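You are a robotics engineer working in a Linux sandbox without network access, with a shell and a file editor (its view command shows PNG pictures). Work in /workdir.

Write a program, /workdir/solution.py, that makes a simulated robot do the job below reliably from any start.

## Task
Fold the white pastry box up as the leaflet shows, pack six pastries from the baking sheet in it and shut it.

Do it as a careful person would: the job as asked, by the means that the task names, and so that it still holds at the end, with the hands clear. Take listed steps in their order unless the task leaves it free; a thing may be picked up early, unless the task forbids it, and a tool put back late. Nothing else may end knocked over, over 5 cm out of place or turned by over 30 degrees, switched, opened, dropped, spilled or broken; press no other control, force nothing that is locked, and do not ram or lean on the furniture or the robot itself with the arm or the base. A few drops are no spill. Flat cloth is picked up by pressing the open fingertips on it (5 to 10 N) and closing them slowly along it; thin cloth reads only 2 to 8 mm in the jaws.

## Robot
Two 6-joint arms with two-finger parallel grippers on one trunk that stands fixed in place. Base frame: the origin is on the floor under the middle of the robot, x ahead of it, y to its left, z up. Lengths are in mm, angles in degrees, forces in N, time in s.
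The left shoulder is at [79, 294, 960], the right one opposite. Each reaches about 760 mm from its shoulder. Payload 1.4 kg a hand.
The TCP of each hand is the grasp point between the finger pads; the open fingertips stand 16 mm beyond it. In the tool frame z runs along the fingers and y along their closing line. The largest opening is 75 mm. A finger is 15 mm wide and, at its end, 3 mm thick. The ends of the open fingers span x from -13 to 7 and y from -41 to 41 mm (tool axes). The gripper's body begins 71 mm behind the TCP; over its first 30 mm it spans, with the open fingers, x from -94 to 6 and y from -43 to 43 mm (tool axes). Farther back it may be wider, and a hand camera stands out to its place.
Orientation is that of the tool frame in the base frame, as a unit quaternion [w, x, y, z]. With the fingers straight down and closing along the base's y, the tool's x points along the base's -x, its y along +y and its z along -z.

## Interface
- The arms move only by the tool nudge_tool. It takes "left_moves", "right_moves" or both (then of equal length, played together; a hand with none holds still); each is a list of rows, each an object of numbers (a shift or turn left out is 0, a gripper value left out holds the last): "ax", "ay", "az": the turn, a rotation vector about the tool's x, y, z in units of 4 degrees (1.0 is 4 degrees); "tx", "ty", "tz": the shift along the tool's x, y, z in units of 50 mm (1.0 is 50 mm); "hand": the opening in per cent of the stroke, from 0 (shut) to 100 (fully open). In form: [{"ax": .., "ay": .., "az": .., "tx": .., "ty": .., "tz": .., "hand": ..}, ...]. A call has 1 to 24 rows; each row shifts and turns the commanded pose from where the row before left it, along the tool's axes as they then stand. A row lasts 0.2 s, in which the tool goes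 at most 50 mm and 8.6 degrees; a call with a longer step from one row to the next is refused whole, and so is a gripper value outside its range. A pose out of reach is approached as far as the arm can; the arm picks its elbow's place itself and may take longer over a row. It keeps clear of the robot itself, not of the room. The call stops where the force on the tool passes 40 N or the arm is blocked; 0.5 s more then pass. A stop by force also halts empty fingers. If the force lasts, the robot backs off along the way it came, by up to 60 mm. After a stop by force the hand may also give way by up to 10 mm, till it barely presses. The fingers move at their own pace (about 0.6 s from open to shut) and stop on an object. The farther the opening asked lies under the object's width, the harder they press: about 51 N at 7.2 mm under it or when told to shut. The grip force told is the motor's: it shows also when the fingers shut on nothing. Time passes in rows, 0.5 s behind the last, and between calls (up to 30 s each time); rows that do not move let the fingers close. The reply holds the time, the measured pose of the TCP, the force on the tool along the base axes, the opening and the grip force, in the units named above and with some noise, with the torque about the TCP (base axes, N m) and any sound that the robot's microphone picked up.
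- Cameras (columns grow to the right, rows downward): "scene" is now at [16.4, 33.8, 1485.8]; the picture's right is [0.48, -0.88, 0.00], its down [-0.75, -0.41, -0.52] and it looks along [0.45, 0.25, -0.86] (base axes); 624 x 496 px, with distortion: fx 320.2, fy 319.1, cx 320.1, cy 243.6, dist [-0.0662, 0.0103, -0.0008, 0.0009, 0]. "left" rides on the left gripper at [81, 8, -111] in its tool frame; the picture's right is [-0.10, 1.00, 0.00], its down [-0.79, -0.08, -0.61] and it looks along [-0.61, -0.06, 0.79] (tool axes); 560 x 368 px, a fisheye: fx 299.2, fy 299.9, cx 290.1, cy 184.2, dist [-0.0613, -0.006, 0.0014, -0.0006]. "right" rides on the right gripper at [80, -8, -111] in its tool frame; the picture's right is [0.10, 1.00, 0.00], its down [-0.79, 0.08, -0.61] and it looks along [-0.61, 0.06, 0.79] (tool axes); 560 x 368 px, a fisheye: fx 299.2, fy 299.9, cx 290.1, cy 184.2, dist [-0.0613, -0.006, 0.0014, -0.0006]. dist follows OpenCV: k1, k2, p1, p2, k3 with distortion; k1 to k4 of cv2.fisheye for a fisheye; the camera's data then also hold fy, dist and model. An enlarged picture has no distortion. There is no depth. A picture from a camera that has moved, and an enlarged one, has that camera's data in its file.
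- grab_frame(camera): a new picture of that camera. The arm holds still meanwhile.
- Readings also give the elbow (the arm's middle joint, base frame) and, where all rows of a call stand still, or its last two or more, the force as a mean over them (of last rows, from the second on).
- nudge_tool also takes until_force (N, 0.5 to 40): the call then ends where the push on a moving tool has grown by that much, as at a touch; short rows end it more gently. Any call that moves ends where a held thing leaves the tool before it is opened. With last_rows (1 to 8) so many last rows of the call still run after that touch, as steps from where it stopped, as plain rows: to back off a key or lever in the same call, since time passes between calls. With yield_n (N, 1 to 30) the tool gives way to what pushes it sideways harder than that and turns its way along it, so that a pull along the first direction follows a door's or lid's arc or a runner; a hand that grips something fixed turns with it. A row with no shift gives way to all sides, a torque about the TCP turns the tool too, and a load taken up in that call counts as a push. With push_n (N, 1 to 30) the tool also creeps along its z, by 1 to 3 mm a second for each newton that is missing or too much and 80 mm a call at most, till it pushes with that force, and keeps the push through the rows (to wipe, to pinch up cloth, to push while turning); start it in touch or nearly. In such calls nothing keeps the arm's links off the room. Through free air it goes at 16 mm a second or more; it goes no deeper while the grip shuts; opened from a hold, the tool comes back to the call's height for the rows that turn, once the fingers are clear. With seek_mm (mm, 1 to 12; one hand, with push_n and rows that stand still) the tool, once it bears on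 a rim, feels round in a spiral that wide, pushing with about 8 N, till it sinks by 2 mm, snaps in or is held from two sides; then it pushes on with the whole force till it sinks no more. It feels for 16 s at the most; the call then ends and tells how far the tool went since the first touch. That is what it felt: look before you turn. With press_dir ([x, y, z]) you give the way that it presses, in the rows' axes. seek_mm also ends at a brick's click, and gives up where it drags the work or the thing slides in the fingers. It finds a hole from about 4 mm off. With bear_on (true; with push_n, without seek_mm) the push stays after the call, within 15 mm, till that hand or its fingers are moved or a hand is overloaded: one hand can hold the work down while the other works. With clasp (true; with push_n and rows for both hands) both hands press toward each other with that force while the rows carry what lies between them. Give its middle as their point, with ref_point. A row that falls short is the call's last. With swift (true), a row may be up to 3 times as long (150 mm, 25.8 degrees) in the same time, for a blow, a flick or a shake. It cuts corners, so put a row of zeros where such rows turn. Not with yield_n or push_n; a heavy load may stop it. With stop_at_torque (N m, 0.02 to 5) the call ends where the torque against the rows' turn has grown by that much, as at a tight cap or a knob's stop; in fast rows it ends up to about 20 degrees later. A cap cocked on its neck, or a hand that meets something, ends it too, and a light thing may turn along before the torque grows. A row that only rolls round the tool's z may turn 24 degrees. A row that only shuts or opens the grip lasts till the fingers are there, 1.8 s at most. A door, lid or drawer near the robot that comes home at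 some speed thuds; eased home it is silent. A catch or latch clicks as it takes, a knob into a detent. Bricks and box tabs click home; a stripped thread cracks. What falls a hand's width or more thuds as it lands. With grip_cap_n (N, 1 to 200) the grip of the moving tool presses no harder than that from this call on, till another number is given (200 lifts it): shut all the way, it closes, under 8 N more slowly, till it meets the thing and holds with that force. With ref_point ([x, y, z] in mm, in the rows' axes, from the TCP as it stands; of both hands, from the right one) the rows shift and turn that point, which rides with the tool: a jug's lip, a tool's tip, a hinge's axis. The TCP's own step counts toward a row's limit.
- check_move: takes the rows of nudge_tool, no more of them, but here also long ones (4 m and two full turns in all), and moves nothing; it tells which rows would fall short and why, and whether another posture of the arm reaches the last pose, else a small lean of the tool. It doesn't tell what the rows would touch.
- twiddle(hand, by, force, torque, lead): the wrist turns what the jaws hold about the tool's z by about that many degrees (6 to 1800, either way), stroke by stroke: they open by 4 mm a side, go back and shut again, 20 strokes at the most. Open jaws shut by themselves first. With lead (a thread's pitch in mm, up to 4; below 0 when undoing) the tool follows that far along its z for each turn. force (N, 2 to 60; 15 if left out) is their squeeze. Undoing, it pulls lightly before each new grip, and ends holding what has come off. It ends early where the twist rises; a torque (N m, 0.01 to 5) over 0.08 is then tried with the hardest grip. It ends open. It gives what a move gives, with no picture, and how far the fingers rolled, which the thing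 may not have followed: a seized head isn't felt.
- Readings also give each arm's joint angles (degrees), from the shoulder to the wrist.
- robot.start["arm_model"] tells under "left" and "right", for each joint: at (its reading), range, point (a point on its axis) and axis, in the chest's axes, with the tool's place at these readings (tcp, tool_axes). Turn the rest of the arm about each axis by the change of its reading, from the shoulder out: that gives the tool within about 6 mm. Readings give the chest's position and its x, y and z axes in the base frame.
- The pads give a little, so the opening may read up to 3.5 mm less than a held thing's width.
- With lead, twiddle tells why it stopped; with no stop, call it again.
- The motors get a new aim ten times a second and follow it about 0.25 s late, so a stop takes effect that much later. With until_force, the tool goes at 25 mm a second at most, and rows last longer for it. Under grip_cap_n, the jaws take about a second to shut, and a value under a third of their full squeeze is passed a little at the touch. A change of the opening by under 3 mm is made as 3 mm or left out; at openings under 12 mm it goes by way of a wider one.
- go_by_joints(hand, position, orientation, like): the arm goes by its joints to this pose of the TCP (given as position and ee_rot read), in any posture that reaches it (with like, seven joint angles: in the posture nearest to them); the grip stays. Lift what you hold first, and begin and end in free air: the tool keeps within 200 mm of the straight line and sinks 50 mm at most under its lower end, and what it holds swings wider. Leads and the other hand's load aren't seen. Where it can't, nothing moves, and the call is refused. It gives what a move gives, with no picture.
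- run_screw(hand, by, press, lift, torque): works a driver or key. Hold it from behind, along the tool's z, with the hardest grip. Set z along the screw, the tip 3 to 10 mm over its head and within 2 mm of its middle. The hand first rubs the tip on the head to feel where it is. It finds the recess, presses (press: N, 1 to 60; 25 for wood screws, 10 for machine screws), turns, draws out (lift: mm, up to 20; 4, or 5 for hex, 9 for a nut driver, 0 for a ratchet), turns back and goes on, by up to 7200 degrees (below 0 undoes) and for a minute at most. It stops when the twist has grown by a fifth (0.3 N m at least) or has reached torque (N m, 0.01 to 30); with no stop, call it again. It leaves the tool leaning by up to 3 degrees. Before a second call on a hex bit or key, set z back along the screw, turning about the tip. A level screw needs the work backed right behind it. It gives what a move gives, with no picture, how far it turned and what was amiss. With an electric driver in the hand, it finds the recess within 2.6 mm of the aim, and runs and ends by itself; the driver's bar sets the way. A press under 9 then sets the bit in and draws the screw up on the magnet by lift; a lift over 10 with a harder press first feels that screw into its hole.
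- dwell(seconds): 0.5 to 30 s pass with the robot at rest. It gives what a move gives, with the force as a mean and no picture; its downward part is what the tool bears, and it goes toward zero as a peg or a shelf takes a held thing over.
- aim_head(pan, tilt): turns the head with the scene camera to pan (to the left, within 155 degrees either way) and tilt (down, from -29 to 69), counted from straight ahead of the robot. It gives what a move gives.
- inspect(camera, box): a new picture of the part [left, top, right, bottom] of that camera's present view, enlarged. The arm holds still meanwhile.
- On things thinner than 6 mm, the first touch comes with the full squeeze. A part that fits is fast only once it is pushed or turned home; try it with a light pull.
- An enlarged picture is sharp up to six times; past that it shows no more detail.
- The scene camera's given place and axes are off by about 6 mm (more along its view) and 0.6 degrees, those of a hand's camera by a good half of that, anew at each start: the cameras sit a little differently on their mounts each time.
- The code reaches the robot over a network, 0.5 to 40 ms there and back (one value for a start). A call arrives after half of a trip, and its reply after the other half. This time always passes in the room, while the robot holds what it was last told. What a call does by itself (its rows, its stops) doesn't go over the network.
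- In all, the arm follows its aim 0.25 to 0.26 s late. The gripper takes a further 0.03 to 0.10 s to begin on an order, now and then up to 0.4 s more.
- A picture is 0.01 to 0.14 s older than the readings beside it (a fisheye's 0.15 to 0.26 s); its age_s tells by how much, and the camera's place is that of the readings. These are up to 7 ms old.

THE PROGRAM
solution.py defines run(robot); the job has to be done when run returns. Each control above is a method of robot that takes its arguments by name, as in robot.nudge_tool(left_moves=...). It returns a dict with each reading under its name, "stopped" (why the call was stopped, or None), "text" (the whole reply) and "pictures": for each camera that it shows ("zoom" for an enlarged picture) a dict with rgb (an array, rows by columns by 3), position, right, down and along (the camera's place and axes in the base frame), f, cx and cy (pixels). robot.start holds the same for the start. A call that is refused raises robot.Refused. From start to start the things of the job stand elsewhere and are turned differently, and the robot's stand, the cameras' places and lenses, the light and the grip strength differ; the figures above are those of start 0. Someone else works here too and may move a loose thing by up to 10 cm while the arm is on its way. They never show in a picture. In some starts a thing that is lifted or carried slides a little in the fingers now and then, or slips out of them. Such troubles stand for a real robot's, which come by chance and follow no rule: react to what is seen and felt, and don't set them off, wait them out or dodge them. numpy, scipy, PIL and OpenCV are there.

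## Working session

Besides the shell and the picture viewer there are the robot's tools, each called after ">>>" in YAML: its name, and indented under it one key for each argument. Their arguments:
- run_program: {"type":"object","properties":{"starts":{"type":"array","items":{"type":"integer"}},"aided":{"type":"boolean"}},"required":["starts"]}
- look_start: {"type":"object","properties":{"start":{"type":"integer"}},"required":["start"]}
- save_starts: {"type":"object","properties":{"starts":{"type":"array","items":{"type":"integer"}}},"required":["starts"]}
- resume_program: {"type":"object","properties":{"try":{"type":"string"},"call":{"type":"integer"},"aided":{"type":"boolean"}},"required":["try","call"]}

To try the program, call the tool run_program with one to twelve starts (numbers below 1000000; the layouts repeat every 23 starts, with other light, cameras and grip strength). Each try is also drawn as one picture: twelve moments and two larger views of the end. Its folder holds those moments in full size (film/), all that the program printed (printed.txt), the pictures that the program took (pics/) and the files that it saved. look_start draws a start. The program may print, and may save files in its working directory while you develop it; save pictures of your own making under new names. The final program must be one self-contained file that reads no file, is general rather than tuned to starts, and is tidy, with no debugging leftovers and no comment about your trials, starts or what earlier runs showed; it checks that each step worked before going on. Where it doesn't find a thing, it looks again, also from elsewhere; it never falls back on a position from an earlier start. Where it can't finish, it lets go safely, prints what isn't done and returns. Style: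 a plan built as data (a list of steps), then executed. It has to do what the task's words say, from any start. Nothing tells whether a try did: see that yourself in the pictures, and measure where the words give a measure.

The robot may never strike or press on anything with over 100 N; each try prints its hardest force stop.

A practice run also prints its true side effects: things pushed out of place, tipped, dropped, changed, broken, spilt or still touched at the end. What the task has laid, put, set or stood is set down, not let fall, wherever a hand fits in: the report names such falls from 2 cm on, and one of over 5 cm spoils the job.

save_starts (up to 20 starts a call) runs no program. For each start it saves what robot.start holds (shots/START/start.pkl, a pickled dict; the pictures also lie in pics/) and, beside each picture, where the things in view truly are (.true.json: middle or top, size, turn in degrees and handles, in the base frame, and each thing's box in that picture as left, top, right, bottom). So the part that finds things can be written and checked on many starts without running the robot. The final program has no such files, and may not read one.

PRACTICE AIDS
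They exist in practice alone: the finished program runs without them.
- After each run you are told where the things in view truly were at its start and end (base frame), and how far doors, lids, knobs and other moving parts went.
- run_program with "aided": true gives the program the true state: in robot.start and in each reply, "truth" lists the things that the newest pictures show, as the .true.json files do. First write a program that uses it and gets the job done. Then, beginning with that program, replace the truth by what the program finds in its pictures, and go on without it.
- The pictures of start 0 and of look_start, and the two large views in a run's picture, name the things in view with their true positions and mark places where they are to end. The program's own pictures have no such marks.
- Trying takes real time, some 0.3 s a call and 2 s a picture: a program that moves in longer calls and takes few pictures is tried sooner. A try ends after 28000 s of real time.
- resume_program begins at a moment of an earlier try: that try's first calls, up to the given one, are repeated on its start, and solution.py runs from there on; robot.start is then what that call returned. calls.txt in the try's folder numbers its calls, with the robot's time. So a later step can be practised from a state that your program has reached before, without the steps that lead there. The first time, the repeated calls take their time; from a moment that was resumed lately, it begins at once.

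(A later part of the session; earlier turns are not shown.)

View /workdir/runs/087_start47/film.png

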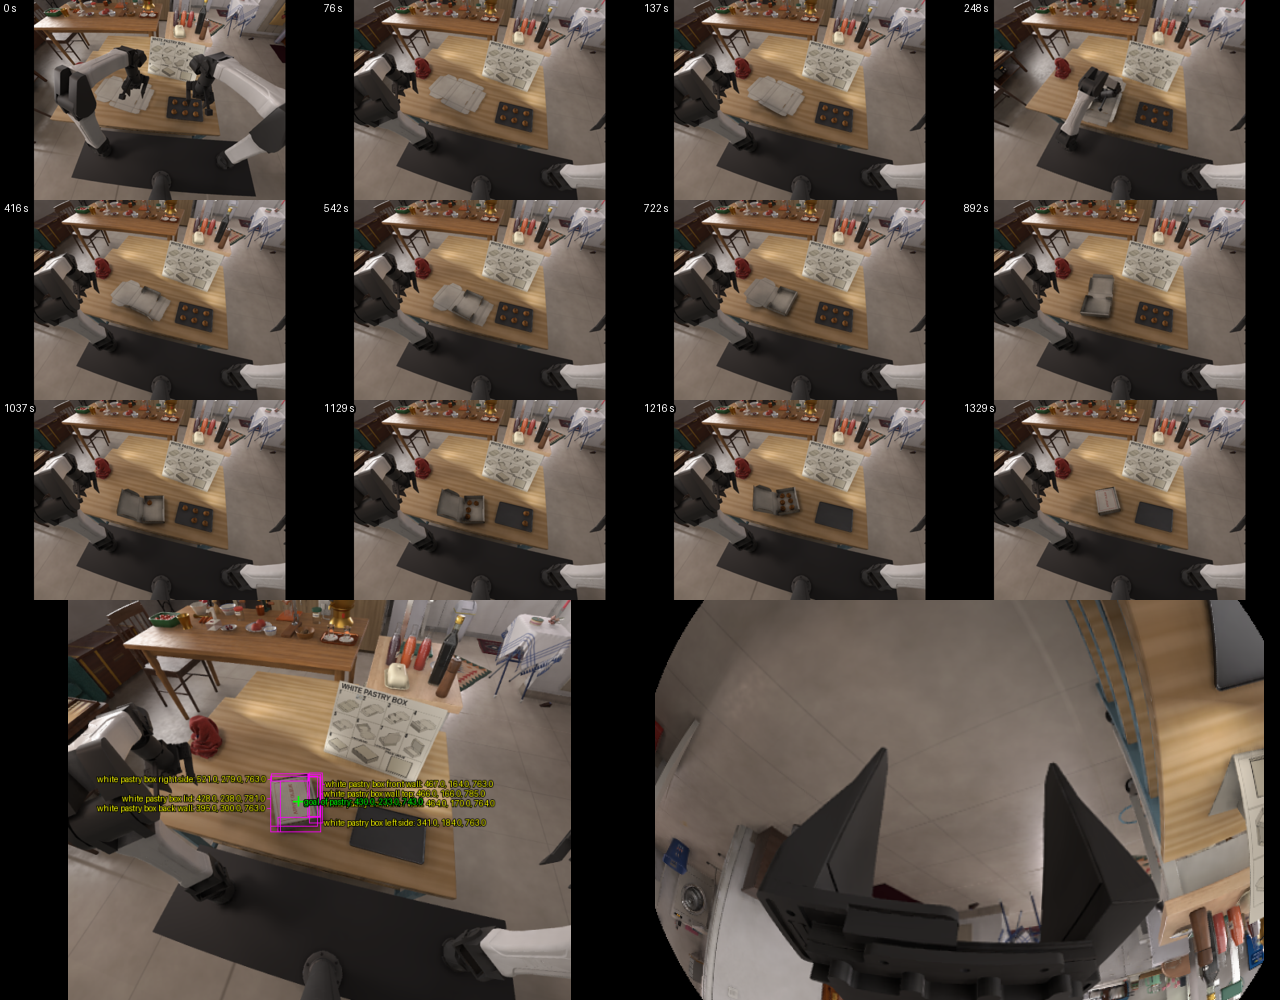

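View /workdir/runs/087_start49/film.png

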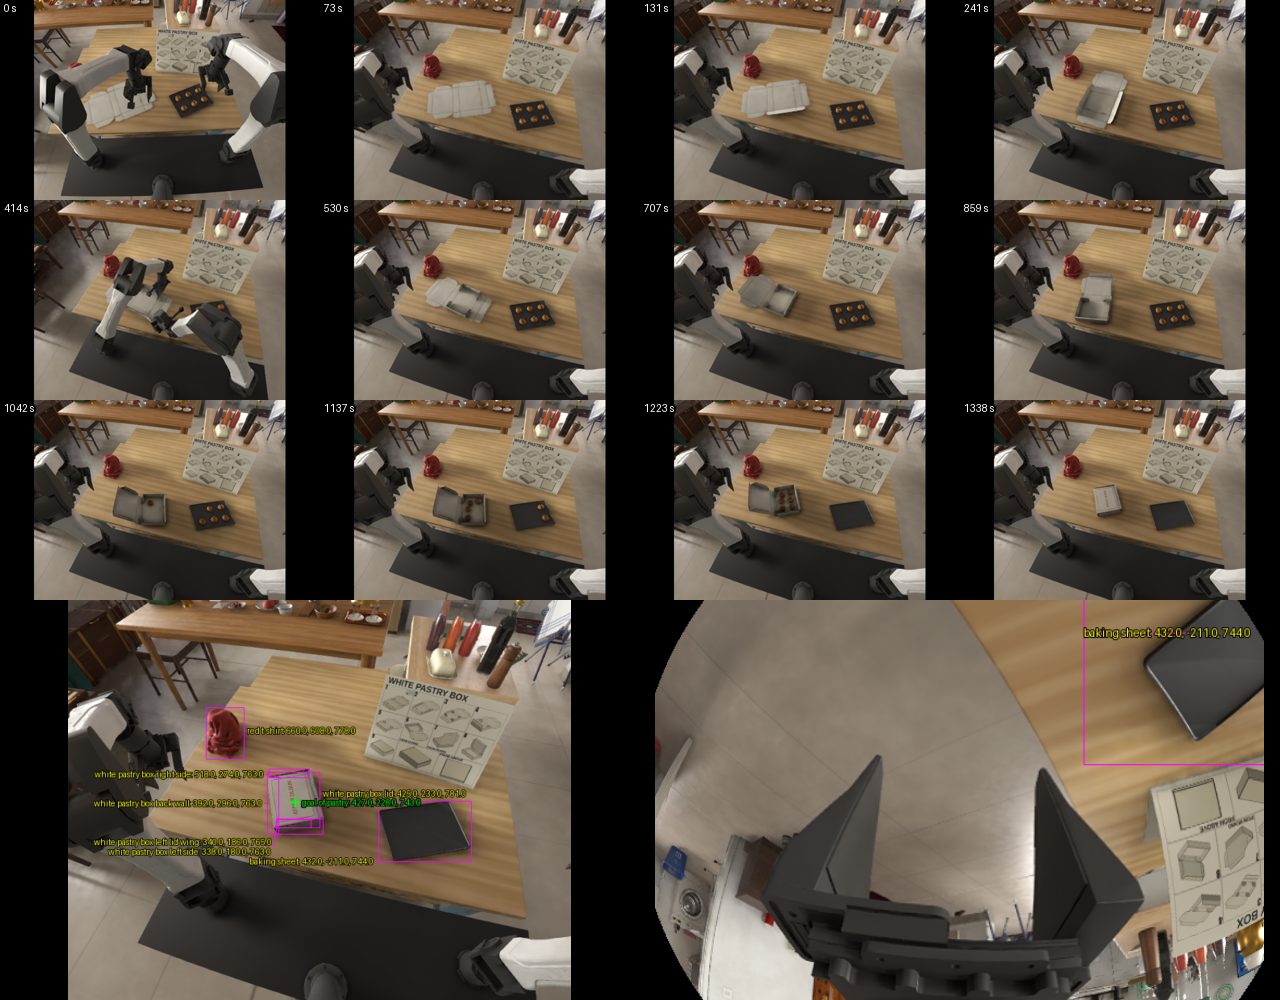

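View /workdir/runs/087_start50/film.png

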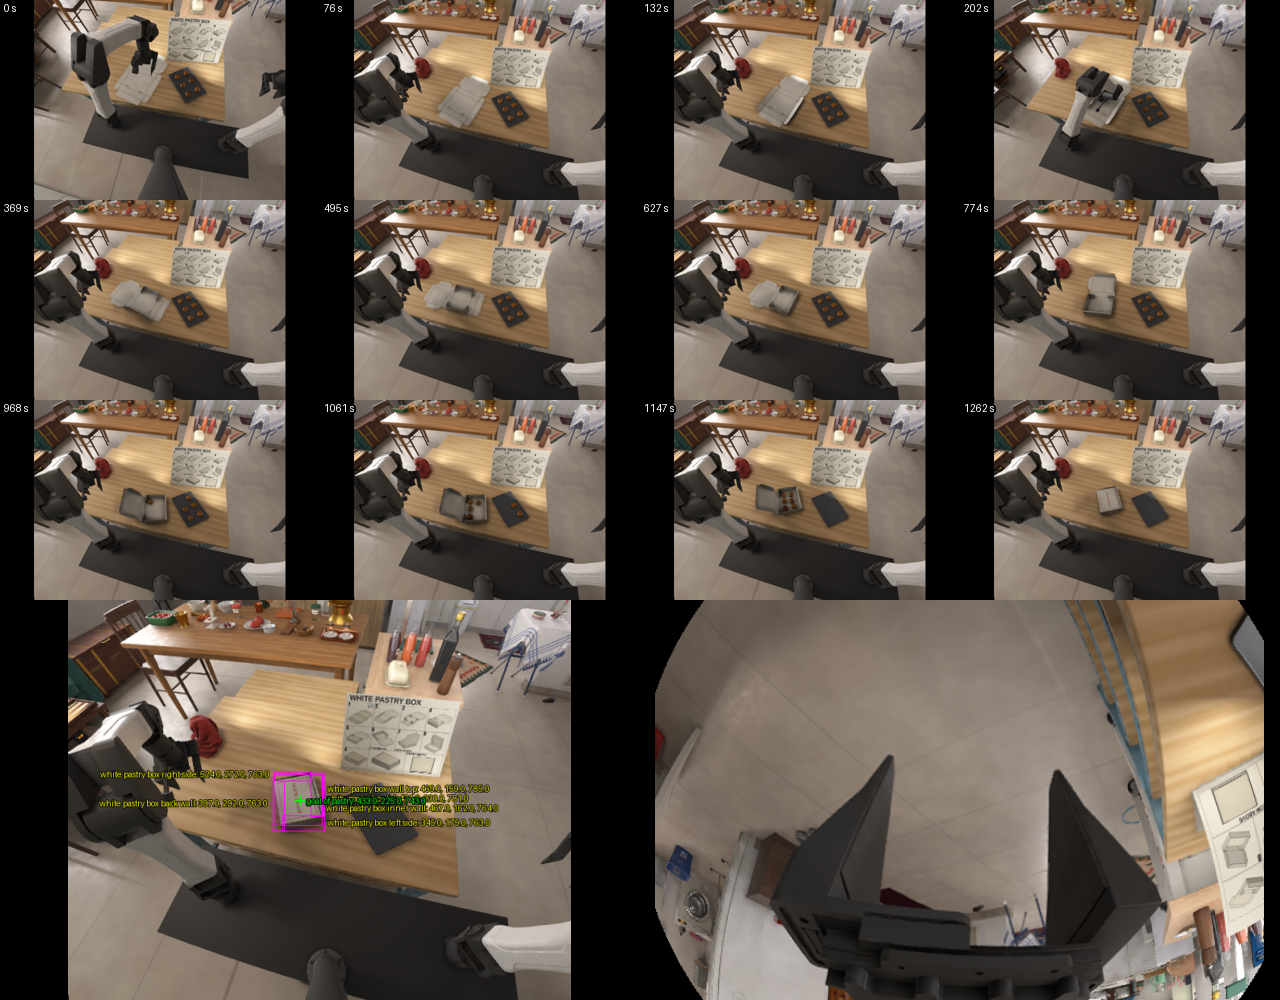

